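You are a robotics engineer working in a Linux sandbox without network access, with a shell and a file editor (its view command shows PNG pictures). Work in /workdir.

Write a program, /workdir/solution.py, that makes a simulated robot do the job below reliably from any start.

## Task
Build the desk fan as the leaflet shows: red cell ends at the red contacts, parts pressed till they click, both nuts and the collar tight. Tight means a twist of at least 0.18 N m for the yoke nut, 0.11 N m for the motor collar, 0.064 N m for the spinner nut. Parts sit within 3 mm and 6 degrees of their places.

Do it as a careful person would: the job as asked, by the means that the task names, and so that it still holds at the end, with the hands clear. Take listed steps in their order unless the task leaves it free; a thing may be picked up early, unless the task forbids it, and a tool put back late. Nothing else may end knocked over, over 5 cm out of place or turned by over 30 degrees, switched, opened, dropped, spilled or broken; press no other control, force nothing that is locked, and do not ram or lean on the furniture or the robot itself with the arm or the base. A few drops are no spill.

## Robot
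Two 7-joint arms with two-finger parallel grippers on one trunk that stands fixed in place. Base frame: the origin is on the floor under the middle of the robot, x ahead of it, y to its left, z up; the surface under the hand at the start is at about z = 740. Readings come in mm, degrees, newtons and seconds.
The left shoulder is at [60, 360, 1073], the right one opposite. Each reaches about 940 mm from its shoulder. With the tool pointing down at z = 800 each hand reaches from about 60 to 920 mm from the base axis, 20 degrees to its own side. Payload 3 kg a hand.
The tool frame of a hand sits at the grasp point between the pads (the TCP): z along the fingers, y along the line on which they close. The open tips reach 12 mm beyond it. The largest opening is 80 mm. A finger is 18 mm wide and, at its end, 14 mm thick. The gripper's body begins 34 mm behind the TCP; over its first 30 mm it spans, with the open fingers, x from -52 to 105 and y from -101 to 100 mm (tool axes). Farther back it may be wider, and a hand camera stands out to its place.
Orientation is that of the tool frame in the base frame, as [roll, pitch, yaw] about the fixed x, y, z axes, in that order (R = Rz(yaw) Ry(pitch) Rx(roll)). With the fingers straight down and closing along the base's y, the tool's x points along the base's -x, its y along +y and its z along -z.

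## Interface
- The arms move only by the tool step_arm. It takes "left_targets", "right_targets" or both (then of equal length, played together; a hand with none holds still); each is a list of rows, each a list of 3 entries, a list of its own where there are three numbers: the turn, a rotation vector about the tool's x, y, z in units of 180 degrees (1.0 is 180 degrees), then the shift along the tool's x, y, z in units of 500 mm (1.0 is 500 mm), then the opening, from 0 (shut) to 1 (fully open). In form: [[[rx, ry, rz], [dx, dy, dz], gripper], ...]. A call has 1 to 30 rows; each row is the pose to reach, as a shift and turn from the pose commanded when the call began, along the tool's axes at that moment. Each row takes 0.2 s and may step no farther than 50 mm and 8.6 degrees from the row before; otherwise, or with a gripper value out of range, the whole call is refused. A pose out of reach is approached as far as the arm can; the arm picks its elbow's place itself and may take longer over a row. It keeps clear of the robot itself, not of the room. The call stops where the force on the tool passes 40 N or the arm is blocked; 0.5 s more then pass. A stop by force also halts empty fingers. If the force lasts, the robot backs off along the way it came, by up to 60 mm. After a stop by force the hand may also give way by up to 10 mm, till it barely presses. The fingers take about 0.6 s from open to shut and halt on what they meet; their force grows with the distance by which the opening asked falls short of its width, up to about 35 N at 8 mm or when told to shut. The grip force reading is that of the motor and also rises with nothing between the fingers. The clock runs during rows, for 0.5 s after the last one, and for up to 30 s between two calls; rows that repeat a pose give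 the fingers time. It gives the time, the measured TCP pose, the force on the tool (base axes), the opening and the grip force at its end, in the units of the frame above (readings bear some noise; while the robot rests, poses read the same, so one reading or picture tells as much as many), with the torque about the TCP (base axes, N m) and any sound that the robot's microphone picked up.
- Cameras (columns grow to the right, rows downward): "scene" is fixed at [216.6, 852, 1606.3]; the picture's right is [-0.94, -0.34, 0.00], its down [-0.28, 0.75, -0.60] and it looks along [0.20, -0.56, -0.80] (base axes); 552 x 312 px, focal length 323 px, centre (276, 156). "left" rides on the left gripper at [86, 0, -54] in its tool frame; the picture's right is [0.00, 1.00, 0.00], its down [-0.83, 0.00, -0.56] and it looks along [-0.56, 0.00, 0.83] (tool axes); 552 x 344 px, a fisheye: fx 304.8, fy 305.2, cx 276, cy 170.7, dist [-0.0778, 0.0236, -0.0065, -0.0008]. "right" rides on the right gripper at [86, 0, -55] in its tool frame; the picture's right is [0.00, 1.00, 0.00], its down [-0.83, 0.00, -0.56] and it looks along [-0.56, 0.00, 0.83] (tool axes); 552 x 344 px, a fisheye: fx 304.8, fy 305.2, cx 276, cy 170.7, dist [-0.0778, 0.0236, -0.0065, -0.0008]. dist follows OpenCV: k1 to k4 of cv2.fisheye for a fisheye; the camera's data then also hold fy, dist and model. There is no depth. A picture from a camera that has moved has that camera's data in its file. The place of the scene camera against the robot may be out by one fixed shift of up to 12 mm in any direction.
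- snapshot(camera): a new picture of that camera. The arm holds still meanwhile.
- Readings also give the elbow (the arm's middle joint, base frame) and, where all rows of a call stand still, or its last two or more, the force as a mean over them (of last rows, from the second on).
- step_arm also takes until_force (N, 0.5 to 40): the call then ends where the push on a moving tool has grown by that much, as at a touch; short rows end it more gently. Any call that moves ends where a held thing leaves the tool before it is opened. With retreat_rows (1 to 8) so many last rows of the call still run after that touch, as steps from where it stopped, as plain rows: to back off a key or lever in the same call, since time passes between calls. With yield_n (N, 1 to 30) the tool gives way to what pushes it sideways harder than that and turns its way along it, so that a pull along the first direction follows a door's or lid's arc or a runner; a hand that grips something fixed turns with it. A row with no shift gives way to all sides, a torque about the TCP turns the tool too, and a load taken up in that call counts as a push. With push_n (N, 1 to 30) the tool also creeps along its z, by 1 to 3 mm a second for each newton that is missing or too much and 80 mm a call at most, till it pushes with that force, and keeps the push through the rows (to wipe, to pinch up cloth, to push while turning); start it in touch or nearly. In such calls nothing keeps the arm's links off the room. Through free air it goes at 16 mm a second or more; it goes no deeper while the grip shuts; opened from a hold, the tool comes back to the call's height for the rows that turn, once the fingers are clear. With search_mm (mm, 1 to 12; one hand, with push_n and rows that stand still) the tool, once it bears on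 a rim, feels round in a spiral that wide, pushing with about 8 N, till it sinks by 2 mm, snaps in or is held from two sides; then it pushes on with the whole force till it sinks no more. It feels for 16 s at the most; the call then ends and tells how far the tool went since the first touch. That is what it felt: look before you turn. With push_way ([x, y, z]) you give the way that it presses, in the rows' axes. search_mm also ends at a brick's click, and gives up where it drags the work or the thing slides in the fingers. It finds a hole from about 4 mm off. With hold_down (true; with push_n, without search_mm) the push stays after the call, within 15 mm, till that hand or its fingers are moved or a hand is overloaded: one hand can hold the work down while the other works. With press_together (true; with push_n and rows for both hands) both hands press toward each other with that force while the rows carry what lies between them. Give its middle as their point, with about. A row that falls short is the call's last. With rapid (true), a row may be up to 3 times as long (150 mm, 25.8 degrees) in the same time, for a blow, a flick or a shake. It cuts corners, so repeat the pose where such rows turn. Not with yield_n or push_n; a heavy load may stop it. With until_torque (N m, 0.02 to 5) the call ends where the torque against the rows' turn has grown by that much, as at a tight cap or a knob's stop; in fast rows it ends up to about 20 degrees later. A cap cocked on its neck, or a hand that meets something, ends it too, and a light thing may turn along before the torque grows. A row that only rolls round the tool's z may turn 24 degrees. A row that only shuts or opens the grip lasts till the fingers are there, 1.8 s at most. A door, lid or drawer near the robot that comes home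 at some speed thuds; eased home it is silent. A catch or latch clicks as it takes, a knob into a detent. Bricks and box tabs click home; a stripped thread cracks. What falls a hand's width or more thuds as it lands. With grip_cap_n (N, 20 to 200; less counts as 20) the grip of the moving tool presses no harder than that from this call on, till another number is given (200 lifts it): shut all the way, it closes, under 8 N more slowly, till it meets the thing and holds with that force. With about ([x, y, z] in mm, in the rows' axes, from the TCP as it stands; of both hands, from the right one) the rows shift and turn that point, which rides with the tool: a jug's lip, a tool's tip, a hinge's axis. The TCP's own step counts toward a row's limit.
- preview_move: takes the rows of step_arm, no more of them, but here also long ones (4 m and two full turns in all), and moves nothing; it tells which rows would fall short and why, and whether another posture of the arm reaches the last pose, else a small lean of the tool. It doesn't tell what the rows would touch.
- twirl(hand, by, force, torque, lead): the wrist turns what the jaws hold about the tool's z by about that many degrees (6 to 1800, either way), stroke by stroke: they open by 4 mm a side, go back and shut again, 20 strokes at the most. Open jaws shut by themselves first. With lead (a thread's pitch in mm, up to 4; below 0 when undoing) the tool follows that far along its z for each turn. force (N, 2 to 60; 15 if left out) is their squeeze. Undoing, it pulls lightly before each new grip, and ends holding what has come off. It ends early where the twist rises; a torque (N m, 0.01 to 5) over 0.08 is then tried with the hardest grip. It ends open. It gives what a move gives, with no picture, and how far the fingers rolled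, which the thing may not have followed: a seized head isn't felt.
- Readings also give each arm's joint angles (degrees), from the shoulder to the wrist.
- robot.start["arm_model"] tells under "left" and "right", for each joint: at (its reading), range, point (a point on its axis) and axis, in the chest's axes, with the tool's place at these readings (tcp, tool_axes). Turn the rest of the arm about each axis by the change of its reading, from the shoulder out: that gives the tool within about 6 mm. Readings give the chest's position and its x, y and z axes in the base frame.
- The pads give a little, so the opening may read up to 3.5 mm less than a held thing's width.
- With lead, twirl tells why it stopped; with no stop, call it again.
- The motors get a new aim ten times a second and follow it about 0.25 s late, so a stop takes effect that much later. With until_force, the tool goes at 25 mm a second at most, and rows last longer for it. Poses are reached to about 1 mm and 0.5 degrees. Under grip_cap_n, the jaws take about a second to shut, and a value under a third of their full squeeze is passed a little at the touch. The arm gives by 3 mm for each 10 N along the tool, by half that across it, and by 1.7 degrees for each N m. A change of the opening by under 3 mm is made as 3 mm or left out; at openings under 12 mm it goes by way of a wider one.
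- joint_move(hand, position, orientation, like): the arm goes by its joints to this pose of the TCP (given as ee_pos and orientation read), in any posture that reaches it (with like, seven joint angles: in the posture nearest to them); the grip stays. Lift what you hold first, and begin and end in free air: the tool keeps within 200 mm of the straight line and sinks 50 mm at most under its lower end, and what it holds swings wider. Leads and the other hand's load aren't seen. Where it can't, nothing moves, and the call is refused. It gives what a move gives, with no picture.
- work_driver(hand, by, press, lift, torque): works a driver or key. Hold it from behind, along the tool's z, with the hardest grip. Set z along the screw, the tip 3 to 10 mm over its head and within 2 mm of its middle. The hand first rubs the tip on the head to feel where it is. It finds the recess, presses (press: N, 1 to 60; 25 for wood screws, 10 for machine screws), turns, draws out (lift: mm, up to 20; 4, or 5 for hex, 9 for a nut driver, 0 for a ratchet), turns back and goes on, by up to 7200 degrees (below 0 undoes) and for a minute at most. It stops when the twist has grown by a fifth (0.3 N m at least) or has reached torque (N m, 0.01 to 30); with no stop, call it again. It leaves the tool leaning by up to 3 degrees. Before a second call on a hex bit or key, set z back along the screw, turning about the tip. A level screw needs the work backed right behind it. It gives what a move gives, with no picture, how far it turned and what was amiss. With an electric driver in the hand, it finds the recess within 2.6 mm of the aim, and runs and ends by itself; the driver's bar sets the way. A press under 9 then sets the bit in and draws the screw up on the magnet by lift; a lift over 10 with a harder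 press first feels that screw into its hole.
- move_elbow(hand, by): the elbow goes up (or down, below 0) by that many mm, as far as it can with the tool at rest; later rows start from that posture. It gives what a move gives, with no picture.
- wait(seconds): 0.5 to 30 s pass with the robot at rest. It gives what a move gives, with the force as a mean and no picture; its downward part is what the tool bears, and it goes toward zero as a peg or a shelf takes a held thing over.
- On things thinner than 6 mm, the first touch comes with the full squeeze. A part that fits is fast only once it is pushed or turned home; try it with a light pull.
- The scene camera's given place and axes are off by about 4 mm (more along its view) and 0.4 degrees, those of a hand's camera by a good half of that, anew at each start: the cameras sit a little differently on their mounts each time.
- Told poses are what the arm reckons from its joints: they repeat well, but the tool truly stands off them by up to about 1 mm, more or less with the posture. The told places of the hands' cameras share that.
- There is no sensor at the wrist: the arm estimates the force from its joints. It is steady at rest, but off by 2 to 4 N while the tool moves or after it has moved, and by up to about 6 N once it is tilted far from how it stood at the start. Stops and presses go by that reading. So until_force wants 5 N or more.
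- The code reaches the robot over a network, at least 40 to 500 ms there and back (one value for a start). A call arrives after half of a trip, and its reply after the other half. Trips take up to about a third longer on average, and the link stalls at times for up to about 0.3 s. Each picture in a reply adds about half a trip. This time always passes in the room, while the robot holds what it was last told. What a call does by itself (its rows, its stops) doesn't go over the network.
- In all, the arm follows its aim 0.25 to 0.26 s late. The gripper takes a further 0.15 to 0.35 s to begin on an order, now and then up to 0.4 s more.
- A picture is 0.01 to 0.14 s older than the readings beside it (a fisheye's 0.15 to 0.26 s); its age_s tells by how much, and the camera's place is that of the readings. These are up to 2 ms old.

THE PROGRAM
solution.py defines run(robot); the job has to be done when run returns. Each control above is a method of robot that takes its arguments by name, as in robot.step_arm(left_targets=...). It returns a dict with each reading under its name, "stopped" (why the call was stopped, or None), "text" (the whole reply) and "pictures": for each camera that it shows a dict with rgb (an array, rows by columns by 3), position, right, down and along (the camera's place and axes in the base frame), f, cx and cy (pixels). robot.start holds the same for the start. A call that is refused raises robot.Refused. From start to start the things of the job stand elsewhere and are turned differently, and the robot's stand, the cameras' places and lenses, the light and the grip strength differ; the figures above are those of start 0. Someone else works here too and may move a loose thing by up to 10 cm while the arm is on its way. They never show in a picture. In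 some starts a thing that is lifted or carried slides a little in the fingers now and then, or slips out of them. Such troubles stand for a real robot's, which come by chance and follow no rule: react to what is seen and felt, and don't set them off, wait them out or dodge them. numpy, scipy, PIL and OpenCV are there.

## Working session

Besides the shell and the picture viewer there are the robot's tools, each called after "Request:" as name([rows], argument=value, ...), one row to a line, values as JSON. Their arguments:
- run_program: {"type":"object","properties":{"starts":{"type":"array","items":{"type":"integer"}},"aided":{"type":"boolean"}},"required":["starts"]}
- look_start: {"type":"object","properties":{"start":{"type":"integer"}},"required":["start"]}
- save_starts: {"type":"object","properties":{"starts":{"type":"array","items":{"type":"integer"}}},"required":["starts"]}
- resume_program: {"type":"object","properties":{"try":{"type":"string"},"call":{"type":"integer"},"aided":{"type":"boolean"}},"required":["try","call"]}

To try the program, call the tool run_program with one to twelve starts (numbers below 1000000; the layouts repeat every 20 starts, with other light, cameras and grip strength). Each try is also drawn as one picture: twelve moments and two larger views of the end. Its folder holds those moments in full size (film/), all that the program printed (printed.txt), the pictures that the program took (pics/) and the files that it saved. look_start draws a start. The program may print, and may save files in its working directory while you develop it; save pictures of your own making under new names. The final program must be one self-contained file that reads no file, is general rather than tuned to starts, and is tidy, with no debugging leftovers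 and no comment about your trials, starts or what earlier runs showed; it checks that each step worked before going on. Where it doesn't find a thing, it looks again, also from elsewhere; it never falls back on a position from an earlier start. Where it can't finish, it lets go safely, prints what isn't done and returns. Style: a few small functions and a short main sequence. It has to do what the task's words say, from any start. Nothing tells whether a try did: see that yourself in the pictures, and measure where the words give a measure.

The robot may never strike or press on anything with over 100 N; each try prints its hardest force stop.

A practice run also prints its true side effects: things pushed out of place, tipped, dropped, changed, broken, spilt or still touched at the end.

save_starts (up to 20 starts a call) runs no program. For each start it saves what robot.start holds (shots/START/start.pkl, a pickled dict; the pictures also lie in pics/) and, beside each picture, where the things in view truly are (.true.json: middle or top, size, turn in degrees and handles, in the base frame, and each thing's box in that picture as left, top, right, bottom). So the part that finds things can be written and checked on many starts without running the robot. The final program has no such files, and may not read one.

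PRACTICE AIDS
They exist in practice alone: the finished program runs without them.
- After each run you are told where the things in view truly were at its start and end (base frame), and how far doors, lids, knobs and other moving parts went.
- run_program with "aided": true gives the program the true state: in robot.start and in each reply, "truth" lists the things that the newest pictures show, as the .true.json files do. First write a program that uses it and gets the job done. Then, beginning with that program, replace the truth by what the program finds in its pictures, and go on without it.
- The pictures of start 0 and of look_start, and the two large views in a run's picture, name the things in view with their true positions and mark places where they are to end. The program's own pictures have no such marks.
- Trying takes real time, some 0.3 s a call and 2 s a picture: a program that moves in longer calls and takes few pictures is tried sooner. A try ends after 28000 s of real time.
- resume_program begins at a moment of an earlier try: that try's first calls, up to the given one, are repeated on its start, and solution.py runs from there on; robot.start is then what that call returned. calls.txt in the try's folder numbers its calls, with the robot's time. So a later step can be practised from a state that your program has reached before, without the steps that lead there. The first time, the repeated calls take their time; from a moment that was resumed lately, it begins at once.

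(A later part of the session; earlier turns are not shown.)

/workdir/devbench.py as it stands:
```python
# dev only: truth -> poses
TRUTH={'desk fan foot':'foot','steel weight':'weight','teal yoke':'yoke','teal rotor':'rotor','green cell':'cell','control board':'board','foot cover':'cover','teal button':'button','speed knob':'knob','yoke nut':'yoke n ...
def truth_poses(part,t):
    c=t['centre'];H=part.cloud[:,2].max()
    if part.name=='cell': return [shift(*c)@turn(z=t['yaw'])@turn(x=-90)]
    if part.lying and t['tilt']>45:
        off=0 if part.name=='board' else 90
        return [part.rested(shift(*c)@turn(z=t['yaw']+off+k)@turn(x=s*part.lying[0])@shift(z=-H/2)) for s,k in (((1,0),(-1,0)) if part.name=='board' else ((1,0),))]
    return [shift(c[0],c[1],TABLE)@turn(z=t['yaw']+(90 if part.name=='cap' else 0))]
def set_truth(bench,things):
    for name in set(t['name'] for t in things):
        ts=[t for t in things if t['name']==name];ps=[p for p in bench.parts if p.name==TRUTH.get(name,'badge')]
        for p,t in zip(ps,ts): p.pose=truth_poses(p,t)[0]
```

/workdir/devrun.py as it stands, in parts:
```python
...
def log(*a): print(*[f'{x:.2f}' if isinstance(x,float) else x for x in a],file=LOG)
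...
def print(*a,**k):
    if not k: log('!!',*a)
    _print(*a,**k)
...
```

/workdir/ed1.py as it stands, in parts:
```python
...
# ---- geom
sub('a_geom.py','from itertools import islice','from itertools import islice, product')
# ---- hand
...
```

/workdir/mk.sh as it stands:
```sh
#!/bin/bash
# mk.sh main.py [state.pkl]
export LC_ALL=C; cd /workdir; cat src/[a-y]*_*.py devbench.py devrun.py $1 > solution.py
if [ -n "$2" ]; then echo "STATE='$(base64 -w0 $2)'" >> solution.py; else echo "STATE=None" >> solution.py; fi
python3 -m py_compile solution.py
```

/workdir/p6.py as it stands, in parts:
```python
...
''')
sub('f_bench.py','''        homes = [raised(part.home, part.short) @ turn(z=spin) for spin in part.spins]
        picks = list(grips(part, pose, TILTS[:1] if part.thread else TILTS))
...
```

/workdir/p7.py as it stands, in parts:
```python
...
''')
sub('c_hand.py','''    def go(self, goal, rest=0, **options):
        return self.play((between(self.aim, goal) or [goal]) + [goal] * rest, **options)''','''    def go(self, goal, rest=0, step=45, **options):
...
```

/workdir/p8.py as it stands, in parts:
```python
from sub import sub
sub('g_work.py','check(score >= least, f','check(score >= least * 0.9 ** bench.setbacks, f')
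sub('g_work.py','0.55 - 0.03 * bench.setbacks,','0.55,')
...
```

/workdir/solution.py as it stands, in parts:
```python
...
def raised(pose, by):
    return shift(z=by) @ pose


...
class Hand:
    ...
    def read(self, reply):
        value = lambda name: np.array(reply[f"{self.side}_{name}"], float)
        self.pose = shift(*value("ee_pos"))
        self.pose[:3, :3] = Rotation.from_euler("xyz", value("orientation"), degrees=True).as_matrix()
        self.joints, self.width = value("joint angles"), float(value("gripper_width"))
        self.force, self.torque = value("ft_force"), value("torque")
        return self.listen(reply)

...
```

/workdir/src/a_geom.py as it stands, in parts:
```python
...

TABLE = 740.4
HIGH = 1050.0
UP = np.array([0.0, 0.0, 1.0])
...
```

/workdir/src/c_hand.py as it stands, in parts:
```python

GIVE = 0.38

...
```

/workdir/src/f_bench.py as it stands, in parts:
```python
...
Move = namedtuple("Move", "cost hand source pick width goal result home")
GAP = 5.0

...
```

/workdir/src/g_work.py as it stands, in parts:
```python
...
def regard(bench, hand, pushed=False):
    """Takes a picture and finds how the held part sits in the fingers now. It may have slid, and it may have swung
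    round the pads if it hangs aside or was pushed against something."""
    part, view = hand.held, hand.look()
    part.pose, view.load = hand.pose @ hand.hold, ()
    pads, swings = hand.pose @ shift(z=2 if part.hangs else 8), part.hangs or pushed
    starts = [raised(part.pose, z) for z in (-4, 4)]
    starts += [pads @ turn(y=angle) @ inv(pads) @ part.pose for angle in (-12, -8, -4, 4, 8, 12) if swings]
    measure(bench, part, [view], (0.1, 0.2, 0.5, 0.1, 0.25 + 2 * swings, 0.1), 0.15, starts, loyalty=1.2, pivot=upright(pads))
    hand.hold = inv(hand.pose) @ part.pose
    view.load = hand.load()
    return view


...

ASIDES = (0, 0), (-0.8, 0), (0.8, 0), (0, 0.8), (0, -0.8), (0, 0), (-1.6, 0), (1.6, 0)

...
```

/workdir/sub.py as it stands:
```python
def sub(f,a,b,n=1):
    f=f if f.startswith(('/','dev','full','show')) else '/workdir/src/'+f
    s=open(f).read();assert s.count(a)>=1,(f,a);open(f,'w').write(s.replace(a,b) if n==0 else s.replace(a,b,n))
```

```bash
cd /workdir && cp -r src old/src_run43 && python3 - <<'E'
from sub import sub
sub('g_work.py',"starts = [raised(part.pose, z) for z in (-4, 4)]","starts = [raised(part.pose, z) for z in (4, -4, *(-10, -16, -22, -28) * part.hangs)]")
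E
cat > final.py <<'E'
import glob,re
s=''.join(open(f).read()+'\n\n' for f in sorted(glob.glob('src/[a-z]*_*.py')))
s=''.join(l for l in s.splitlines(True) if not re.match(r'\s+log\(',l))
s=re.sub(r'\n{4,}','\n\n\n',s).strip('\n')+'\n'
assert 'log(' not in s and 'truth' not in s
open('solution.py','w').write(s)
import ast
t=ast.parse(s)
names=re.findall(r'[A-Za-z_]\w*',s)
from collections import Counter
c=Counter(names)
print('once:',[n.name for n in ast.walk(t) if isinstance(n,(ast.FunctionDef,ast.ClassDef)) and c[n.name]<2], [n.id for n in ast.walk(t) if isinstance(n,ast.Name) and isinstance(n.ctx,ast.Store) and c[n.id]<2],[n.attr for n in ast.walk(t) if isinstance(n,ast.Attribute) and isinstance(n.ctx,ast.Store) and c[n.attr]<2])
print(len(s.splitlines()),'lines; longest',max(map(len,s.splitlines())))
E
python3 final.py; grep -n "search_mm\|bench.spots\|self.spots\|SIDES, TILTS\|\.press\b" solution.py | cut -c1-160; python3 -m pyflakes solution.py 2>&1 | head; cat devrun.py | head -90
```

```text
once: ['run'] [] []
1602 lines; longest 156
255:            self.aim = self.pose if stopped or "search_mm" in options else shift(*last[:3, 3]) @ turn(*rotvec(last))
612:SIDES, TILTS = (-1, 1), (0, 15, -15, 30, -30, 45)
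633:        self.grips, self.spins, self.press, self.short, self.thread = grips, spins, press, short, thread
944:        self.spots, self.parked = None, set()
1032:        grid = self.spots
1221:    bench.spots = plan.grid[::12, ::12][ndimage.binary_erosion(plan.area, iterations=30)[::12, ::12]][:, :2]
1399:    hand, within = bench.left, 2 if part.thread else 3.5 if part.press else 5
1401:    hand.lower(raised(hand.aim, -gap() - (0 if part.short and part.press else 1 if part.hangs else 3)), 7)
1413:    for force in range(12, part.press + 1, 6):
1430:        if went_in and part.press and not part.short and not part.hangs:
1432:        if went_in or hand.clicks and part.press:
1436:            part.fast = part.press > 0 and hand.clicks > 0
1545:    if part.press and not part.fast:
python3.13: No module named pyflakes

# ================= dev harness
import pickle,os,time,traceback
np.set_printoptions(precision=1,suppress=True,linewidth=200)
LOG=open('log.txt','w',buffering=1)
DETAIL=open('detail.txt','w',buffering=1)
def log(*a): print(*[f'{x:.2f}' if isinstance(x,float) else x for x in a],file=LOG)
class Spy:
    def __init__(s,robot,n=0): s.r=robot;s.start=robot.start;s.Refused=robot.Refused;s.n=n;s.truth={};s.clock=0;s.note(robot.start);s.verbose=False
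    def note(s,rep):
        s.fresh=rep.get('truth',[]);names=set(t['name'] for t in rep.get('truth',[]))
        for n in names: s.truth[n]=[t for t in rep['truth'] if t['name']==n]
    def __getattr__(s,k):
        def f(**kw):
            rep=getattr(s.r,k)(**kw);s.n+=1;s.note(rep);s.clock=rep.get('clock',s.clock)
            extra={a:b for a,b in rep.items() if not a.startswith(('left_','right_','chest','left joints','right joints','stops so')) and a not in('text','pictures','truth','clock','arm_model','taken') and b is not None and not a.startswith('stopped in')}
            if 'stopped' in extra: extra['stopped']=extra['stopped'][11:].split('; the comm')[0].replace('the force on the tool changed by as much as was asked','touch')
            for sd in('left','right'):
                if (sd+'_targets' in kw or kw.get('hand')==sd) and sd+'_ee_pos' in rep:
                    print(s.n,s.clock,k,sd[0],len(kw.get(sd+'_targets',[])),{a:b for a,b in kw.items() if 'targets' not in a and a not in('push_way','hand','like','position','orientation')} or '',rep[sd+'_ee_pos'],rep[sd+'_orientation'],'F',rep[sd+'_ft_force'],'T',rep[sd+'_torque'],'w',rep[sd+'_gripper_width'],rep[sd+'_gripper_force'],extra or '',file=DETAIL)
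            if extra.get('stopped','').endswith('touch') and len(extra)==1: extra=None
            if extra: log('   #',s.n,k,extra)
            return rep
        return f
def overlay(view,items,centre,size,out=400,others=()):
    c=view.project(np.array(centre,float));h=size/2*305/np.linalg.norm(view.eye-centre);s=out/(2*h)
    M=np.array([[s,0,out/2-s*c[0]],[0,s,out/2-s*c[1]]])
    im=cv2.warpAffine(view.rgb,M,(out,out),flags=cv2.INTER_CUBIC).clip(0,255).astype(np.uint8)
    for k,(shape,pose) in enumerate(items):
        P,_=visible_edges(shape,pose,view,[it for j,it in enumerate(items) if j!=k]+list(others))
        for u in (view.project(apply(pose,P))*s+M[:,2]):
            cv2.circle(im,(int(round(u[0])),int(round(u[1]))),1,[(255,0,255),(255,255,0),(0,255,255)][k%3],-1)
    return im
_fit=fit;FITS=[]
_look=Hand.look
def look(self):
    p=self.listen(self.robot.snapshot(camera=self.side))['pictures'][self.side];p=dict(p,tool=self.pose,width=self.width)
    v=View(p,self.mount_error,self.load());v.n=SPY.n;v.meta={k:x for k,x in p.items() if k!='rgb'};v.meta['mount']=self.mount_error;v.meta['side']=self.side
    v.meta['parts']=[(q.name,q.pose,q in BENCH.foot.riders) for q in BENCH.parts];v.meta['held']=(self.held and BENCH.parts.index(self.held),self.hold)
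    v.meta['truth']=SPY.fresh
    META[SPY.n]=v.meta;cv2.imwrite(f'p{SPY.n:04d}.png',p['rgb'][:,:,::-1])
    return v
Hand.look=look;META={}
_measure=measure
def measure(bench,part,views,freedom,*a,**o):
    import sys
    who=sys._getframe(1).f_code.co_name;b=part.pose;t=time.time()
    least=a[0] if a else o.pop('least',0);keep=[(p,p.pose) for p in (part,*part.riders)]
    sh=_measure(bench,part,views,freedom,0,*a[1:],**o);d=part.pose
    pv=o.get('pivot');pv=shift(*b[:3,3]) if pv is None else pv;m=inv(pv)@d@inv(b)@pv
    log('  fit',who,views[0].n,part.name,len(part.riders) or '','share',float(sh),'moved',m[:3,3],rotvec(m),f'z{part.rested(d)[2,3]-d[2,3]:+.1f}' if freedom[2] and who in('pick','inspect','follow_foot','line_up') and part is not bench.left.held else '',f'{time.time()-t:.0f}s' if time.time()-t>3 else '',err(part,views[-1]))
    for v in views: FITS.append((v.n,[(bench.parts.index(p),p.pose) for p in (part,*part.riders)],sh))
    if sh<least*.9**bench.setbacks:
        for p,q in keep: p.pose=q
        raise Trouble(f"the {part.name} is not where it should be")
    return sh
def centre(part,pose=None):
    c=(part.cloud.min(0)+part.cloud.max(0))/2;return apply(part.pose if pose is None else pose,c)
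def err(part,view):
    ts=[t for t in view.meta['truth'] if TRUTH.get(t['name'])==part.name]
    if not ts: return ''
    c=centre(part);t=min(ts,key=lambda t:np.linalg.norm(c-t['centre']))
    return f"err {c-t['centre']}"+(f" y{wrap(heading(part.pose)-t['yaw'],90):.1f}" if part.spins!=ANY_YAW else '')+(f" tilt{t['tilt']}" if t['tilt'] else '')
_print=print
def print(*a,**k):
    if not k: log('!!',*a)
    _print(*a,**k)
_fetch,_pick,_mount=fetch,pick,mount
def pick(b,part,move,*a):
    tl=lambda T:round(np.degrees(np.arcsin(T[2,0])))
    log(' pick',part.name,move.hand.side,'tilt',tl(move.pick),tl(move.goal@inv(move.source)@move.pick),'stage',part.stage(move.source),'home' if move.home else move.goal[:2,3]);_pick(b,part,move,*a);log('   width',move.hand.width)
def mount(b,part):
    save_state(b,'before '+part.name)
    try: _mount(b,part)
    except Trouble: log(traceback.format_exc().splitlines()[-7:-1:2] if 0 else '');raise
HK=('aim','opening','mount_error','hold','held_width','clicks','pose','joints','width','force','torque')
def save_state(bench,name):
    ix=lambda p:p and bench.parts.index(p)
    st=dict(n=SPY.n,start={k:v for k,v in START.items() if k!='pictures'},parts=[p.pose for p in bench.parts],fast=[(p.fast,p.tumbled,p.turned) for p in bench.parts],riders=[ix(p) for p in bench.foot.riders],fix=[f.pose for f in bench.fixtures],spots=bench.spots,
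      surveys=bench.surveys,hands=[({k:getattr(h,k) for k in HK},ix(h.held),h in bench.parked) for h in bench.hands])
    pickle.dump(st,open(f'state{SPY.n}.pkl','wb'));log('== state',name,'call',SPY.n,'t',float(SPY.clock))
    pickle.dump((META,FITS),open('meta.pkl','wb'))
def restore(b,st):
    for p,a in zip(b.parts,st['parts']): p.pose=a
    for p,a in zip(b.parts,st['fast']): p.fast,p.tumbled,p.turned=a if isinstance(a,tuple) else (a,False,0)
    b.foot.riders=[b.parts[k] for k in st['riders']]
    for p in b.foot.riders: p.seated=True
    for f,a in zip(b.fixtures,st['fix']): f.pose=a
    b.spots,b.surveys=st['spots'],st['surveys']
    for h,(d,held,parked) in zip(b.hands,st['hands']):
```

```bash
cd /workdir && export OMP_NUM_THREADS=1 && python3 - <<'E'
from sub import sub
sub('c_hand.py','self.pose if stopped or "search_mm" in options else','self.pose if stopped else')
sub('c_hand.py','GIVE = 0.38','# ---------------------------------------------------------------- the hands\n\nGIVE = 0.38  # mm that a hand lags behind its aim for each newton of its push')
s=open('src/a_geom.py').read()
open('src/a_geom.py','w').write('''"""Builds the desk fan in the leaflet's order.

Each part is modelled as a few cylinders and boxes, which are fitted to the pictures of the hands' cameras.
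A part is found, turned upright if need be, set on its seat, and pressed till it clicks or screwed down till
it is tight. After a setback the robot lets go, looks over the table again and repeats the step.
"""
'''+s)
sub('a_geom.py','TABLE = 740.4\nHIGH = 1050.0','TABLE = 740.4  # the top of the mat\nHIGH = 1050.0  # a height at which a hand is clear of everything')
sub('f_bench.py','GAP = 5.0','GAP = 5.0  # between each open finger and the part that it is to grip')
sub('g_work.py','ASIDES = (0, 0)','# Where to try, one after the other, if a part does not go in.\nASIDES = (0, 0)')
E
python3 mock.py 5 2>&1 | tail -5; python3 final.py; python3 -m py_compile solution.py; sed -n 1,30p solution.py; grep -n "^# ---" -B2 -A1 solution.py | head -70
```

```text
5 r614 t1771 sw10 cpu62 board:l45/-32>l0 yoke nut:l0>w26(17s) cap:r0>l0>short[468.  84. 970.] cap:l45/-33>l0 motor:r-30/48>l0 collar:l0>w70(10s) spinner nut:l0>w70(9s) badge:r0>l0
once: ['run'] [] []
1611 lines; longest 156
"""Builds the desk fan in the leaflet's order.

Each part is modelled as a few cylinders and boxes, which are fitted to the pictures of the hands' cameras.
A part is found, turned upright if need be, set on its seat, and pressed till it clicks or screwed down till
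it is tight. After a setback the robot lets go, looks over the table again and repeats the step.
"""
from collections import namedtuple
from contextlib import suppress
from functools import cached_property
from itertools import islice, product

import numpy as np
import cv2
from scipy import ndimage
from scipy.optimize import linear_sum_assignment
from scipy.spatial import cKDTree
from scipy.spatial.transform import Rotation

TABLE = 740.4  # the top of the mat
HIGH = 1050.0  # a height at which a hand is clear of everything
UP = np.array([0.0, 0.0, 1.0])


class Trouble(Exception):
    """A step did not work as it should."""


def check(condition, trouble):
    if not condition:
        raise Trouble(trouble)
31-
32-
33:# ---------------------------------------------------------------- poses (4 x 4, mm and degrees)
34-
--
118-
119-
120:# ---------------------------------------------------------------- the arms
121-
--
214-
215-
216:# ---------------------------------------------------------------- the hands
217-
--
331-
332-
333:# ---------------------------------------------------------------- pictures and shapes
334-
--
615-
616-
617:# ---------------------------------------------------------------- the parts (mm, z = 0 where they stand)
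618-
--
788-
789-
790:# ---------------------------------------------------------------- finding things
791-
--
935-
936-
937:# ---------------------------------------------------------------- what is where, and what the hands can do
938-
--
1158-
1159-
1160:# ---------------------------------------------------------------- looking
1161-
--
1311-
1312-
1313:# ---------------------------------------------------------------- taking and putting down
1314-
--
1385-
1386-
1387:# ---------------------------------------------------------------- mounting
1388-
--
1560-
1561-
1562:# ---------------------------------------------------------------- the job
1563-
```

Request:
run_program(starts=[116,117,118,119,120,121,122,123,124,125])

```text
start 116: the program ran to its end; ended at 2571 s after 1201 calls; force stops 0; side effects: none; picture: runs/044_start116/film.png
truly, at the start (base frame, mm): desk fan foot middle [447.0, 128.0, 769.0], turned -172.0 degrees; steel weight middle [468.0, 480.0, 750.0], turned 107.0 degrees; teal yoke middle [452.0, 564.0, 789.0], turned 6.0 degrees; teal rotor middle [352.0, -69.0, 752.0], turned -173.0 degrees; green cell middle [315.0, 171.0, 754.0], turned -86.0 degrees; green cell middle [318.0, 127.0, 754.0], turned -86.0 degrees; control board middle [255.0, 144.0, 753.0], turned -96.0 degrees; foot cover middle [341.0, 387.0, 755.0], turned -81.0 degrees; teal button middle [276.0, 272.0, 745.0], turned -85.0 degrees; yoke nut middle [375.0, -204.0, 749.0], turned -37.0 degrees; fan drum middle [530.0, 329.0, 774.0], turned -87.0 degrees; pivot cap middle [315.0, -248.0, 747.0], turned 15.0 degrees; pivot cap middle [247.0, -76.0, 747.0], turned -96.0 degrees; fan motor middle [640.0, -199.0, 756.0], turned -155.0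 degrees; motor collar middle [466.0, -222.0, 750.0], turned -90.0 degrees; spinner nut middle [293.0, -180.0, 746.0], turned -92.0 degrees
truly, at the end (base frame, mm): teal yoke middle [446.0, 117.0, 819.0], turned -49.0 degrees; teal rotor middle [447.0, 114.0, 855.0], turned -163.0 degrees; foot cover middle [447.0, 117.0, 767.0], turned 132.0 degrees; fan drum middle [446.0, 117.0, 840.0], turned -49.0 degrees; pivot cap middle [500.0, 55.0, 866.0], turned -49.0 degrees; pivot cap middle [393.0, 180.0, 866.0], turned -49.0 degrees; motor collar middle [446.0, 117.0, 830.0], turned -110.0 degrees; fan guard middle [446.0, 117.0, 882.0], turned -88.0 degrees; hub cap middle [446.0, 117.0, 893.0], turned -24.0 degrees
Setback: the knob is not where it should be

start 117: the program ran to its end; ended at 2516 s after 1323 calls; force stops 0; side effects: none; picture: runs/044_start117/film.png
truly, at the start (base frame, mm): desk fan foot middle [548.0, 63.0, 769.0], turned 144.0 degrees; steel weight middle [322.0, 467.0, 750.0], turned 8.0 degrees; teal yoke middle [550.0, 497.0, 789.0], turned 42.0 degrees; teal rotor middle [340.0, -118.0, 752.0], turned -163.0 degrees; green cell middle [300.0, 163.0, 754.0], turned -86.0 degrees; green cell middle [303.0, 119.0, 754.0], turned -86.0 degrees; control board middle [390.0, 134.0, 746.0], turned -120.0 degrees; foot cover middle [356.0, 311.0, 755.0], turned -98.0 degrees; teal button middle [422.0, 56.0, 745.0], turned 144.0 degrees; speed knob middle [657.0, -84.0, 746.0], turned -127.0 degrees; yoke nut middle [572.0, -271.0, 749.0], turned 58.0 degrees; fan drum middle [567.0, 284.0, 774.0], turned -95.0 degrees; pivot cap middle [517.0, -390.0, 747.0], turned 79.0 degrees; pivot cap middle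 [708.0, -191.0, 747.0], turned -143.0 degrees; fan motor middle [393.0, -248.0, 756.0], turned 165.0 degrees; motor collar middle [481.0, -282.0, 750.0], turned -74.0 degrees
truly, at the end (base frame, mm): teal yoke middle [556.0, 68.0, 819.0], turned -129.0 degrees; teal rotor middle [557.0, 64.0, 855.0], turned -172.0 degrees; foot cover middle [556.0, 68.0, 767.0], turned 52.0 degrees; fan drum middle [556.0, 68.0, 840.0], turned -129.0 degrees; pivot cap middle [505.0, 4.0, 866.0], turned -129.0 degrees; pivot cap middle [608.0, 132.0, 866.0], turned 52.0 degrees; motor collar middle [556.0, 68.0, 830.0], turned -142.0 degrees; fan guard middle [556.0, 68.0, 882.0], turned -39.0 degrees; hub cap middle [556.0, 68.0, 893.0], turned 128.0 degrees
Setback: the knob is not where it should be
Setback: the motor slipped out of the fingers

start 118: the program ran to its end; ended at 2498 s after 1229 calls; force stops 0; side effects: none; picture: runs/044_start118/film.png
truly, at the start (base frame, mm): desk fan foot middle [489.0, 176.0, 769.0], turned -43.0 degrees; steel weight middle [344.0, 621.0, 750.0], turned -175.0 degrees; teal yoke middle [563.0, 622.0, 789.0], turned 146.0 degrees; teal rotor middle [335.0, -27.0, 752.0], turned -87.0 degrees; green cell middle [291.0, 243.0, 754.0], turned -116.0 degrees; green cell middle [272.0, 204.0, 754.0], turned -116.0 degrees; control board middle [294.0, 124.0, 746.0], turned -142.0 degrees; foot cover middle [330.0, 403.0, 755.0], turned -88.0 degrees; teal button middle [350.0, 208.0, 745.0], turned -101.0 degrees; speed knob middle [356.0, -248.0, 746.0], turned -131.0 degrees; yoke nut middle [357.0, -143.0, 749.0], turned -83.0 degrees; fan drum middle [493.0, 405.0, 774.0], turned -85.0 degrees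; pivot cap middle [283.0, -137.0, 747.0], turned -35.0 degrees; pivot cap middle [227.0, -19.0, 747.0], turned -23.0 degrees; fan motor middle [680.0, -193.0, 756.0], turned 69.0 degrees; motor collar middle [556.0, -203.0, 750.0], turned 22.0 degrees
truly, at the end (base frame, mm): desk fan foot middle [484.0, 171.0, 769.0], turned -112.0 degrees; teal yoke middle [484.0, 171.0, 819.0], turned 66.0 degrees; teal rotor middle [487.0, 172.0, 855.0], turned -66.0 degrees; foot cover middle [484.0, 171.0, 767.0], turned -112.0 degrees; speed knob middle [436.0, 169.0, 777.0], turned -168.0 degrees; fan drum middle [484.0, 171.0, 840.0], turned -113.0 degrees; pivot cap middle [451.0, 96.0, 866.0], turned 66.0 degrees; pivot cap middle [516.0, 246.0, 866.0], turned -114.0 degrees; motor collar middle [484.0, 171.0, 830.0], turned -32.0 degrees; fan guard middle [484.0, 171.0, 882.0], turned -13.0 degrees; hub cap middle [484.0, 171.0, 893.0], turned -118.0 degrees; cell cradle middle [290.0, -930.0, 744.0], turned -90.0 degrees

start 119: the program ran to its end; ended at 1362 s after 552 calls; force stops 0; side effects: none; picture: runs/044_start119/film.png
truly, at the start (base frame, mm): desk fan foot middle [579.0, 133.0, 769.0], turned -154.0 degrees; steel weight middle [392.0, 563.0, 750.0], turned -131.0 degrees; teal yoke middle [567.0, 530.0, 789.0], turned 127.0 degrees; teal rotor middle [412.0, -74.0, 752.0], turned -85.0 degrees; green cell middle [380.0, 146.0, 754.0], turned -88.0 degrees; green cell middle [382.0, 102.0, 754.0], turned -88.0 degrees; control board middle [457.0, 192.0, 746.0], turned 84.0 degrees; foot cover middle [393.0, 333.0, 755.0], turned -85.0 degrees; teal button middle [329.0, -169.0, 745.0], turned 62.0 degrees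; speed knob middle [448.0, 117.0, 746.0], turned -162.0 degrees; yoke nut middle [478.0, -214.0, 749.0], turned -84.0 degrees; fan drum middle [595.0, 335.0, 774.0], turned -90.0 degrees; pivot cap middle [763.0, -303.0, 747.0], turned 50.0 degrees; pivot cap middle [779.0, -92.0, 747.0], turned 171.0 degrees; fan motor middle [568.0, -307.0, 756.0], turned -58.0 degrees; motor collar middle [546.0, -181.0, 750.0], turned -92.0 degrees
truly, at the end (base frame, mm): desk fan foot middle [578.0, 130.0, 769.0], turned -153.0 degrees; steel weight middle [447.0, 430.0, 750.0], turned -160.0 degrees; teal yoke middle [567.0, 530.0, 789.0], turned 127.0 degrees; teal rotor middle [412.0, -74.0, 752.0], turned -85.0 degrees; green cell middle [611.0, 143.0, 755.0], turned -152.0 degrees; green cell middle [549.0, 111.0, 755.0], turned -152.0 degrees; control board middle [558.0, 170.0, 764.0], turned -153.0 degrees; foot cover middle [393.0, 333.0, 755.0], turned -85.0 degrees; teal button middle [329.0, -169.0, 745.0], turned 62.0 degrees; speed knob middle [448.0, 117.0, 746.0], turned -162.0 degrees; yoke nut middle [480.0, -214.0, 749.0], turned -84.0 degrees; fan drum middle [595.0, 335.0, 774.0], turned -90.0 degrees; pivot cap middle [763.0, -303.0, 747.0], turned 50.0 degrees; pivot cap middle [779.0, -92.0, 747.0], turned 171.0 degrees; fan motor middle [568.0, -307.0, 756.0], turned -58.0 degrees; motor collar middle [546.0, -181.0, 750.0], turned -92.0 degrees
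Setback: the weight slipped out of the fingers
Setback: the fingers missed the weight
Setback: the fingers missed the weight
Setback: the weight does not go in
Setback: the fingers missed the weight
Setback: the fingers missed the weight
Setback: the fingers missed the weight
Not done: weight, cover, button, knob, yoke, yoke nut, drum, cap, cap, motor, collar, rotor, spinner nut, guard, badge

start 120: the program ran to its end; ended at 2526 s after 1259 calls; force stops 0; side effects: none; picture: runs/044_start120/film.png
truly, at the start (base frame, mm): desk fan foot middle [671.0, 236.0, 769.0], turned -29.0 degrees; steel weight middle [466.0, 548.0, 750.0], turned -88.0 degrees; teal yoke middle [490.0, 665.0, 789.0], turned -174.0 degrees; teal rotor middle [456.0, 71.0, 752.0], turned -137.0 degrees; green cell middle [488.0, 293.0, 754.0], turned -99.0 degrees; green cell middle [481.0, 249.0, 754.0], turned -99.0 degrees; control board middle [369.0, 415.0, 746.0], turned -86.0 degrees; foot cover middle [473.0, 422.0, 755.0], turned -87.0 degrees; teal button middle [545.0, 264.0, 745.0], turned -16.0 degrees; speed knob middle [482.0, -157.0, 746.0], turned -42.0 degrees; yoke nut middle [465.0, -60.0, 749.0], turned -65.0 degrees; fan drum middle [644.0, 464.0, 774.0], turned -86.0 degrees; pivot cap middle [425.0, -170.0, 747.0], turned -72.0 degrees; pivot cap middle [853.0, -89.0, 747.0], turned 9.0 degrees; fan motor middle [540.0, -201.0, 756.0], turned 69.0 degrees; motor collar middle [686.0, -213.0, 750.0], turned 22.0 degrees
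truly, at the end (base frame, mm): teal yoke middle [671.0, 236.0, 819.0], turned 97.0 degrees; teal rotor middle [675.0, 237.0, 855.0], turned -67.0 degrees; foot cover middle [671.0, 236.0, 767.0], turned -83.0 degrees; fan drum middle [671.0, 236.0, 840.0], turned -83.0 degrees; pivot cap middle [681.0, 154.0, 866.0], turned -83.0 degrees; pivot cap middle [662.0, 317.0, 866.0], turned 96.0 degrees; motor collar middle [671.0, 236.0, 830.0], turned -61.0 degrees; fan guard middle [671.0, 236.0, 882.0], turned -132.0 degrees; hub cap middle [671.0, 235.0, 894.0], turned -111.0 degrees; cell cradle middle [440.0, -880.0, 744.0], turned -90.0 degrees

start 121: the program ran to its end; ended at 1158 s after 424 calls; force stops 0; side effects: none; picture: runs/044_start121/film.png
truly, at the start (base frame, mm): desk fan foot middle [532.0, 109.0, 769.0], turned -79.0 degrees; steel weight middle [312.0, 521.0, 750.0], turned 59.0 degrees; teal yoke middle [580.0, 492.0, 789.0], turned 168.0 degrees; teal rotor middle [359.0, -51.0, 752.0], turned -14.0 degrees; green cell middle [402.0, 211.0, 754.0], turned -88.0 degrees; green cell middle [403.0, 167.0, 754.0], turned -88.0 degrees; control board middle [305.0, 197.0, 746.0], turned -141.0 degrees; foot cover middle [364.0, 338.0, 755.0], turned -82.0 degrees; teal button middle [649.0, 184.0, 745.0], turned 97.0 degrees; speed knob middle [356.0, 89.0, 746.0], turned 100.0 degrees; yoke nut middle [423.0, -165.0, 749.0], turned 86.0 degrees; fan drum middle [560.0, 326.0, 774.0], turned -89.0 degrees; pivot cap middle [644.0, -203.0, 747.0], turned 174.0 degrees; pivot cap middle [594.0, -246.0, 747.0], turned 25.0 degrees; fan motor middle [725.0, -122.0, 756.0], turned -158.0 degrees; motor collar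 middle [543.0, -336.0, 750.0], turned -3.0 degrees
truly, at the end (base frame, mm): desk fan foot middle [532.0, 109.0, 769.0], turned -79.0 degrees; steel weight middle [312.0, 521.0, 750.0], turned 59.0 degrees; teal yoke middle [580.0, 492.0, 789.0], turned 168.0 degrees; teal rotor middle [359.0, -51.0, 752.0], turned -14.0 degrees; green cell middle [402.0, 211.0, 754.0], turned -88.0 degrees; green cell middle [403.0, 167.0, 754.0], turned -88.0 degrees; control board middle [365.0, 269.0, 756.0], turned 102.0 degrees; foot cover middle [364.0, 338.0, 755.0], turned -82.0 degrees; speed knob middle [356.0, 89.0, 746.0], turned 100.0 degrees; yoke nut middle [423.0, -165.0, 749.0], turned 86.0 degrees; fan drum middle [683.0, 663.0, 774.0], turned -28.0 degrees; pivot cap middle [644.0, -203.0, 747.0], turned 174.0 degrees; pivot cap middle [594.0, -246.0, 747.0], turned 25.0 degrees; fan motor middle [725.0, -122.0, 756.0], turned -158.0 degrees; motor collar middle [543.0, -336.0, 750.0], turned -3.0 degrees; spinner nut middle [404.0, -251.0, 746.0], turned -98.0 degrees
Setback: it found no way there; nothing moved
Setback: the board slipped out of the fingers
Setback: the board is not where it should be
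Setback: the board is not where it should be
Setback: the board is not where it should be
Setback: the board is not where it should be
Setback: the board is not where it should be
Setback: the board is not where it should be
Not done: board, cell, cell, weight, cover, button, knob, yoke, yoke nut, drum, cap, cap, motor, collar, rotor, spinner nut, guard, badge

start 122: the program ran to its end; ended at 2627 s after 1298 calls; force stops 0; side effects: none; picture: runs/044_start122/film.png
truly, at the start (base frame, mm): desk fan foot middle [665.0, 184.0, 769.0], turned -93.0 degrees; steel weight middle [479.0, 553.0, 750.0], turned -89.0 degrees; teal yoke middle [697.0, 544.0, 789.0], turned 170.0 degrees; teal rotor middle [515.0, -3.0, 752.0], turned -93.0 degrees; green cell middle [455.0, 251.0, 754.0], turned -72.0 degrees; green cell middle [469.0, 209.0, 754.0], turned -72.0 degrees; control board middle [495.0, 130.0, 746.0], turned -21.0 degrees; foot cover middle [506.0, 387.0, 755.0], turned -95.0 degrees; teal button middle [792.0, 151.0, 745.0], turned -25.0 degrees; speed knob middle [473.0, -98.0, 746.0], turned 104.0 degrees; yoke nut middle [554.0, -121.0, 749.0], turned -19.0 degrees; fan drum middle [691.0, 386.0, 774.0], turned -90.0 degrees; pivot cap middle [618.0, -267.0, 747.0], turned -110.0 degrees; pivot cap middle [756.0, -151.0, 747.0], turned -165.0 degrees; fan motor middle [464.0, -230.0, 756.0], turned -30.0 degrees; motor collar middle [661.0, -170.0, 750.0], turned 53.0 degrees
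truly, at the end (base frame, mm): teal yoke middle [668.0, 183.0, 819.0], turned 26.0 degrees; teal rotor middle [672.0, 182.0, 855.0], turned -95.0 degrees; foot cover middle [669.0, 182.0, 767.0], turned -154.0 degrees; speed knob middle [633.0, 214.0, 777.0], turned 70.0 degrees; fan drum middle [668.0, 183.0, 840.0], turned -154.0 degrees; pivot cap middle [595.0, 147.0, 866.0], turned 26.0 degrees; pivot cap middle [742.0, 218.0, 866.0], turned -154.0 degrees; motor collar middle [668.0, 183.0, 830.0], turned 35.0 degrees; fan guard middle [668.0, 183.0, 882.0], turned -49.0 degrees; hub cap middle [669.0, 182.0, 894.0], turned -155.0 degrees
Setback: the cap is not where it should be
Setback: the motor slipped out of the fingers

start 123: the program ran to its end; ended at 2512 s after 1269 calls; force stops 0; side effects: none; picture: runs/044_start123/film.png
truly, at the start (base frame, mm): desk fan foot middle [504.0, 165.0, 769.0], turned 8.0 degrees; steel weight middle [302.0, 548.0, 750.0], turned -128.0 degrees; teal yoke middle [458.0, 582.0, 789.0], turned 154.0 degrees; teal rotor middle [348.0, -25.0, 752.0], turned -89.0 degrees; green cell middle [316.0, 241.0, 754.0], turned -69.0 degrees; green cell middle [331.0, 200.0, 754.0], turned -69.0 degrees; control board middle [266.0, -133.0, 746.0], turned -60.0 degrees; foot cover middle [301.0, 405.0, 755.0], turned 1.0 degrees; teal button middle [330.0, 134.0, 745.0], turned 76.0 degrees; speed knob middle [290.0, -224.0, 746.0], turned -161.0 degrees; yoke nut middle [377.0, -171.0, 749.0], turned -21.0 degrees; fan drum middle [499.0, 368.0, 774.0], turned -71.0 degrees; pivot cap middle [441.0, -301.0, 747.0], turned 33.0 degrees; pivot cap middle [505.0, -119.0, 747.0], turned -121.0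 degrees; fan motor middle [655.0, -118.0, 756.0], turned -43.0 degrees; motor collar middle [450.0, -135.0, 750.0], turned -90.0 degrees
truly, at the end (base frame, mm): desk fan foot middle [507.0, 154.0, 769.0], turned -97.0 degrees; teal yoke middle [507.0, 154.0, 819.0], turned 82.0 degrees; teal rotor middle [510.0, 155.0, 855.0], turned -77.0 degrees; foot cover middle [507.0, 154.0, 767.0], turned -97.0 degrees; speed knob middle [461.0, 140.0, 777.0], turned 147.0 degrees; fan drum middle [507.0, 154.0, 840.0], turned -98.0 degrees; pivot cap middle [496.0, 73.0, 866.0], turned -98.0 degrees; pivot cap middle [518.0, 235.0, 866.0], turned -98.0 degrees; motor collar middle [507.0, 154.0, 830.0], turned -143.0 degrees; fan guard middle [507.0, 154.0, 882.0], turned -122.0 degrees; hub cap middle [507.0, 154.0, 893.0], turned -163.0 degrees; cell cradle middle [290.0, -930.0, 744.0], turned -90.0 degrees

start 124: the program ran to its end; ended at 2701 s after 1420 calls; force stops 0; side effects: none; picture: runs/044_start124/film.png
truly, at the start (base frame, mm): desk fan foot middle [467.0, 168.0, 769.0], turned -106.0 degrees; steel weight middle [284.0, 614.0, 750.0], turned -20.0 degrees; teal yoke middle [526.0, 613.0, 789.0], turned 117.0 degrees; teal rotor middle [277.0, 32.0, 752.0], turned -90.0 degrees; green cell middle [306.0, 263.0, 754.0], turned -104.0 degrees; green cell middle [296.0, 220.0, 754.0], turned -104.0 degrees; control board middle [224.0, 164.0, 746.0], turned 92.0 degrees; foot cover middle [339.0, 454.0, 755.0], turned -10.0 degrees; teal button middle [360.0, 201.0, 745.0], turned 84.0 degrees; speed knob middle [298.0, -205.0, 746.0], turned 62.0 degrees; yoke nut middle [347.0, -129.0, 749.0], turned 47.0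 degrees; fan drum middle [527.0, 376.0, 774.0], turned -173.0 degrees; pivot cap middle [247.0, -230.0, 747.0], turned 156.0 degrees; pivot cap middle [351.0, -278.0, 747.0], turned -155.0 degrees; fan motor middle [628.0, -290.0, 756.0], turned -86.0 degrees; motor collar middle [456.0, -144.0, 750.0], turned -65.0 degrees
truly, at the end (base frame, mm): teal yoke middle [536.0, 220.0, 819.0], turned -60.0 degrees; teal rotor middle [539.0, 220.0, 855.0], turned -90.0 degrees; foot cover middle [536.0, 221.0, 767.0], turned 120.0 degrees; fan drum middle [536.0, 220.0, 840.0], turned -60.0 degrees; pivot cap middle [577.0, 149.0, 866.0], turned -60.0 degrees; pivot cap middle [495.0, 292.0, 866.0], turned 120.0 degrees; motor collar middle [536.0, 220.0, 830.0], turned -125.0 degrees; fan guard middle [536.0, 220.0, 882.0], turned -89.0 degrees; hub cap middle [536.0, 220.0, 894.0], turned 123.0 degrees; cell cradle middle [290.0, -930.0, 744.0], turned -90.0 degrees
Setback: the foot is not where it should be
Setback: the cell does not go in

start 125: the program ran to its end; ended at 2609 s after 1218 calls; force stops 0; side effects: none; picture: runs/044_start125/film.png
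truly, at the start (base frame, mm): desk fan foot middle [624.0, 113.0, 769.0], turned -109.0 degrees; steel weight middle [419.0, 497.0, 750.0], turned -123.0 degrees; teal yoke middle [562.0, 504.0, 789.0], turned 49.0 degrees; teal rotor middle [494.0, -66.0, 752.0], turned -92.0 degrees; green cell middle [428.0, 212.0, 754.0], turned -107.0 degrees; green cell middle [415.0, 170.0, 754.0], turned -107.0 degrees; control board middle [492.0, 107.0, 746.0], turned -174.0 degrees; foot cover middle [470.0, 335.0, 755.0], turned -90.0 degrees; teal button middle [382.0, 49.0, 745.0], turned 148.0 degrees; speed knob middle [458.0, 35.0, 746.0], turned -92.0 degrees; yoke nut middle [511.0, -230.0, 749.0], turned 92.0 degrees; fan drum middle [635.0, 307.0, 774.0], turned -91.0 degrees; pivot cap middle [681.0, -259.0, 747.0], turned 138.0 degrees; pivot cap middle [594.0, -255.0, 747.0], turned -142.0 degrees; fan motor middle [659.0, -340.0, 756.0], turned -96.0 degrees; motor collar middle [591.0, -186.0, 750.0], turned -100.0 degrees
truly, at the end (base frame, mm): desk fan foot middle [621.0, 108.0, 769.0], turned -171.0 degrees; teal yoke middle [621.0, 108.0, 819.0], turned -171.0 degrees; teal rotor middle [624.0, 109.0, 855.0], turned -67.0 degrees; foot cover middle [621.0, 108.0, 767.0], turned -172.0 degrees; speed knob middle [596.0, 148.0, 777.0], turned -129.0 degrees; fan drum middle [621.0, 108.0, 840.0], turned -171.0 degrees; pivot cap middle [702.0, 120.0, 866.0], turned -171.0 degrees; pivot cap middle [540.0, 95.0, 866.0], turned 9.0 degrees; motor collar middle [621.0, 108.0, 830.0], turned -91.0 degrees; fan guard middle [621.0, 108.0, 882.0], turned -81.0 degrees; hub cap middle [621.0, 107.0, 894.0], turned -128.0 degrees
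```

```bash
cd /workdir && ls runs/044_start119 runs/044_start119/pics | head -30; ls runs/044_start119/pics | wc -l; sed -n 180,200p runs/044_start119/calls.txt | cut -c1-250; cat runs/044_start119/pics/$(ls runs/044_start119/pics | grep json | tail -1)
```

```text
runs/044_start119:
calls.txt
film
film.png
pics
printed.txt
solution.py

runs/044_start119/pics:
000_left.json
000_left.png
000_right.json
000_right.png
000_scene.json
000_scene.png
004_right.json
004_right.png
007_right.json
007_right.png
009_right.json
009_right.png
012_right.json
012_right.png
014_right.json
014_right.png
017_right.json
017_right.png
021_left.json
021_left.png
024_left.json
406
180 423.4 s step_arm
181 424.7 s step_arm
182 427.8 s step_arm
183 428.2 s snapshot
184 432.3 s step_arm
185 432.7 s snapshot
186 438.8 s step_arm
187 439.3 s snapshot
188 443.2 s step_arm
189 443.6 s snapshot
190 447.4 s step_arm
191 447.8 s snapshot
192 454.0 s step_arm
193 454.3 s snapshot
194 457.3 s step_arm
195 459.2 s step_arm
196 459.6 s snapshot
197 461.8 s step_arm
198 462.1 s snapshot
199 463.4 s step_arm
200 466.7 s step_arm
{"position": [524.4, -140.5, 816.3], "right": [0.8556, -0.5177, 0.0006], "down": [-0.4291, -0.7084, 0.5605], "along": [-0.2897, -0.4798, -0.8282], "f": 304.8, "cx": 276.0, "cy": 170.7, "fy": 305.2, "dist": [-0.0778, 0.0236, -0.0065, -0.0008], "model": "fisheye", "age_s": 0.177}
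```

View /workdir/runs/044_start119/film.png

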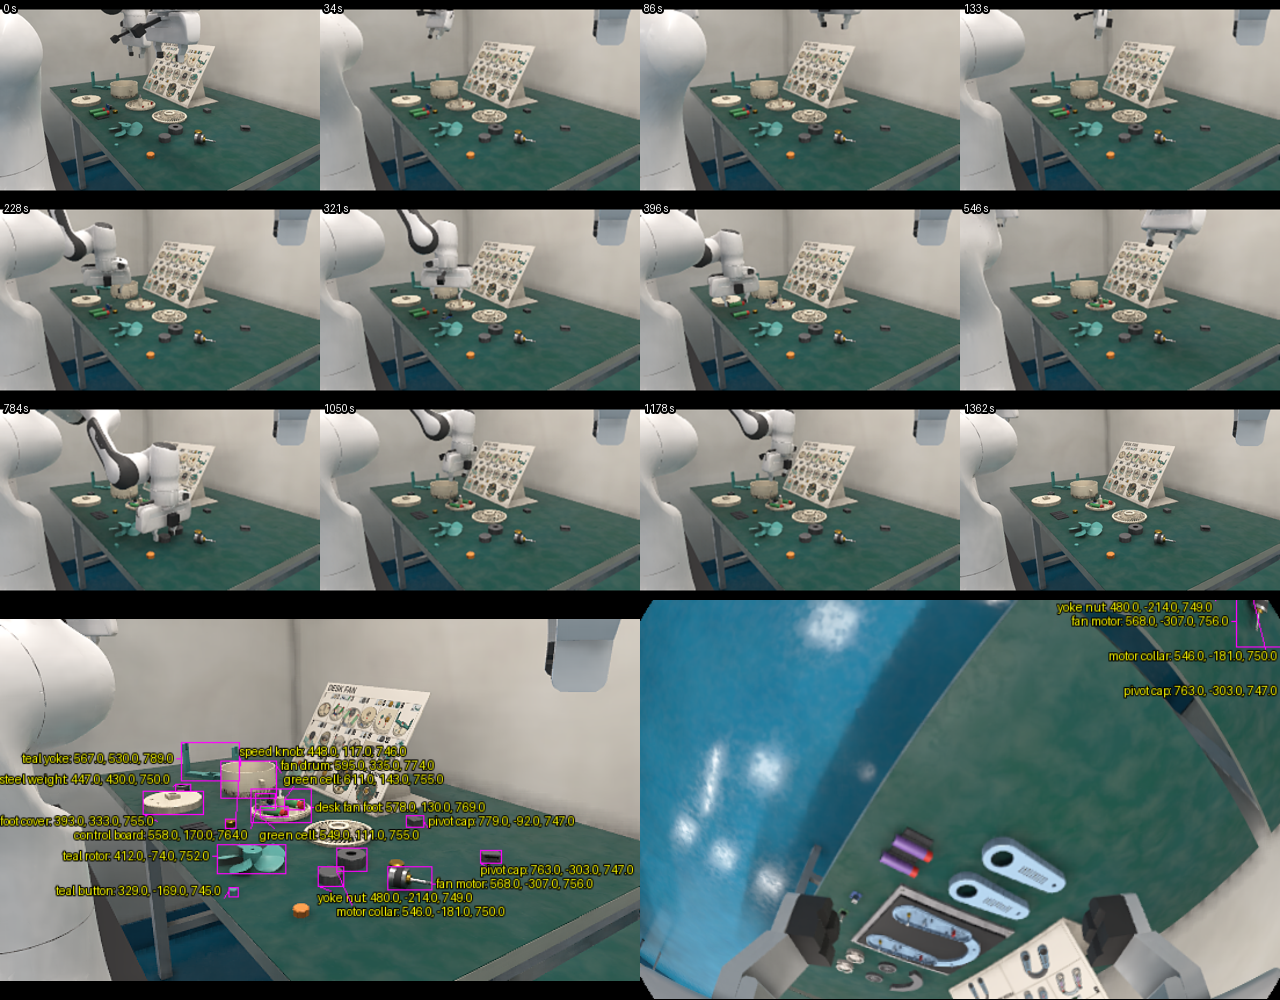

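View /workdir/runs/044_start121/film.png

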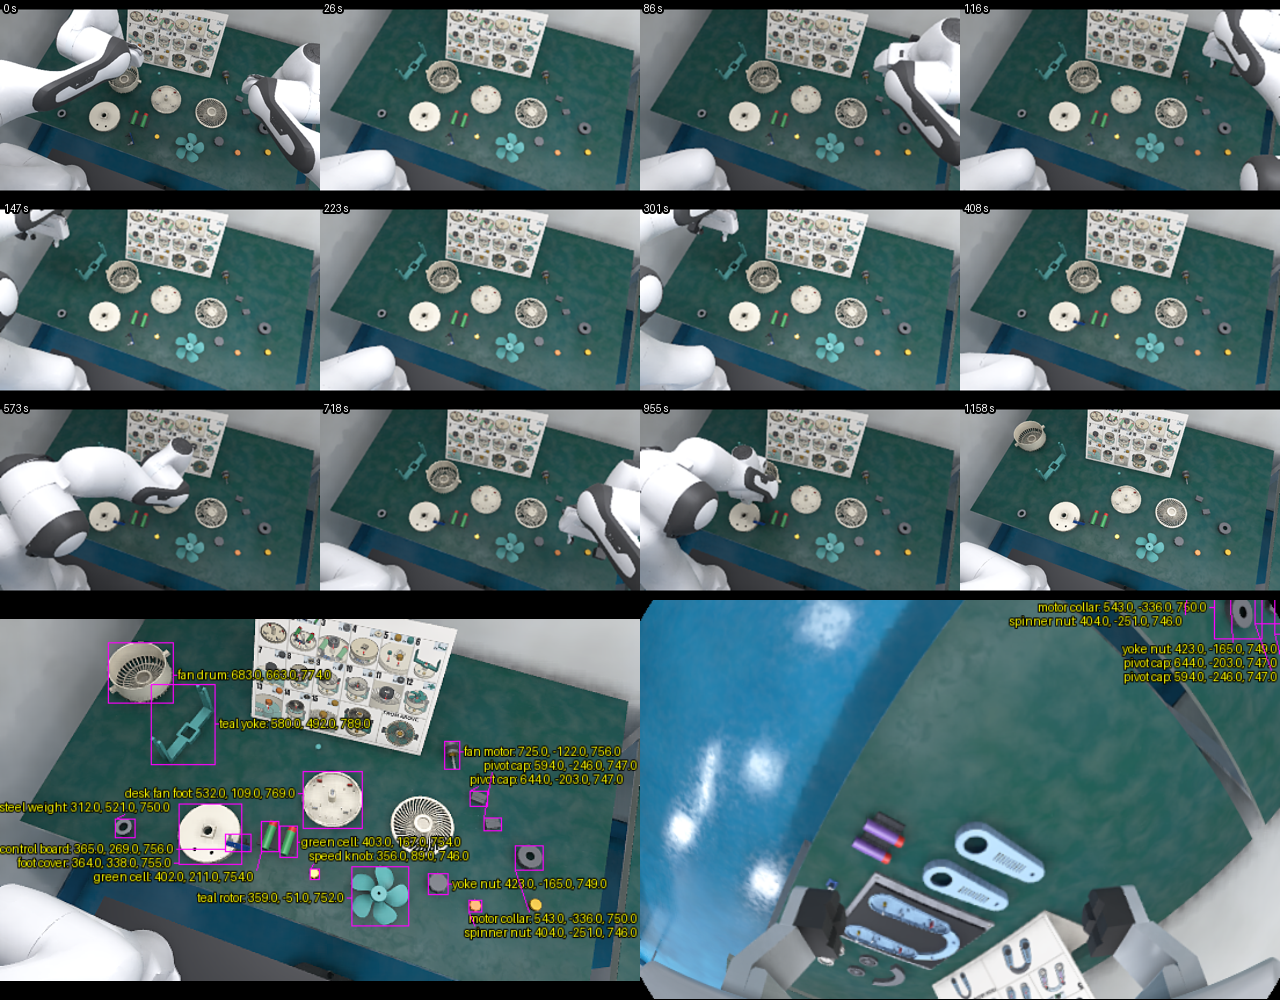

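```bash
cd /workdir && cp solution.py old/final_run44.py && ./mk.sh full.py && cat full.py && cat sur.py
```

```text
def run(robot):
    b=begin(robot,STATE)
    try:
        if not STATE:
            insist(b,find_all);insist(b,calibrate,b.right,b.named('guard','cover','foot'));insist(b,calibrate,b.left,b.named('foot'));insist(b,find_all)
        for part in b.parts[1:]:
            if part not in b.foot.riders or (part.thread or part.press) and not part.fast:
                insist(b,mount,part)
        save_state(b,'done')
    except Trouble as t: print('Not done from',part.name if 'part' in dir() else 'start',t)
    except Exception: log(traceback.format_exc());print('crash')
    for step in (let_go, lambda bench: bench.park(bench.left)):
        with suppress(Trouble, robot.Refused): step(b)
    finish()
# sur.py RUN.. : replay all surveys of runs, compare with truth
from dev import *
import sys,time
exec(open('devbench.py').read())
only=os.environ.get('N')
for d in sorted(sum([glob.glob(f'runs/{r}*') for r in sys.argv[1:]],[])):
    M,F=pickle.load(open(d+'/meta.pkl','rb'));fitted={n for n,_,_ in F}
    ns=[n for n in sorted(M) if abs(M[n]['tool'][2,3]-1050)<4 and n not in fitted];groups=[]
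    for n in ns:
        if groups and n-groups[-1][-1]<7 and not (M[n]['side']=='right' and M[groups[-1][-1]]['side']=='left'): groups[-1].append(n)
        else: groups.append([n])
    groups=[g for g in groups if len(g)>8]
    for gi,g in enumerate(groups):
        if only and gi not in eval(only): continue
        t0=time.time();parts=make_parts();fx=make_fixtures();m=M[g[0]]
        for p,(nm,P,r) in zip(parts,m['parts']):
            p.pose=P
            if r: parts[0].riders.append(p);p.seated=True
        V=[View(dict(M[k],rgb=cv2.imread(f'{d}/p{k:04d}.png')[:,:,::-1]),M[k]['mount']) for k in g]
        fx[0].pose=find_leaflet(Plan(V))
        for v in V: v.load=[([Block((0, 1), (-235, 235), (0, 325))],fx[0].pose)]
        plan=Plan(V);plan.area=plan.bound(fx[0].pose)
        T={}
        for k in g:
            for t in M[k]['truth']: T[(t['name'],tuple(np.round(np.array(t['centre'])/8)))]=t
        if gi:
            cs=[t for k in groups[0] for t in M[k]['truth'] if t['name']=='green cell']
            if cs: c=np.array([t['centre'] for t in cs]);c=(c.min(0)+c.max(0))/2;fx[1].pose=shift(*c[:2],TABLE)@turn(z=cs[0]['yaw'])
        loose=[p for p in parts if p not in parts[0].riders]
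        Fo=identify(loose,plan,[p for p in parts+fx if p.pose is not None]);out=[]
        for p in loose:
            if p not in Fo: out.append('NO '+p.name);continue
            P=Fo[p];has=[t for t in T.values() if TRUTH.get(t['name'])==p.name]
            if not has: continue
            c=centre_=apply(P,(p.cloud.max(0)+p.cloud.min(0))/2);t_=min(has,key=lambda t:np.hypot(*(c[:2]-t['centre'][:2])));e=np.hypot(*(c[:2]-t_['centre'][:2]))
            mm=(f' d{e:.0f}' if e>8 else '')+(' L' if p.side and abs(lean(P)-t_['tilt'])>25 else '')
            if mm: out.append(p.name+mm)
        print(d[5:],gi,g[0],f'{time.time()-t0:.0f}s',out,np.round(fx[0].pose[:2,3]),flush=True)
```

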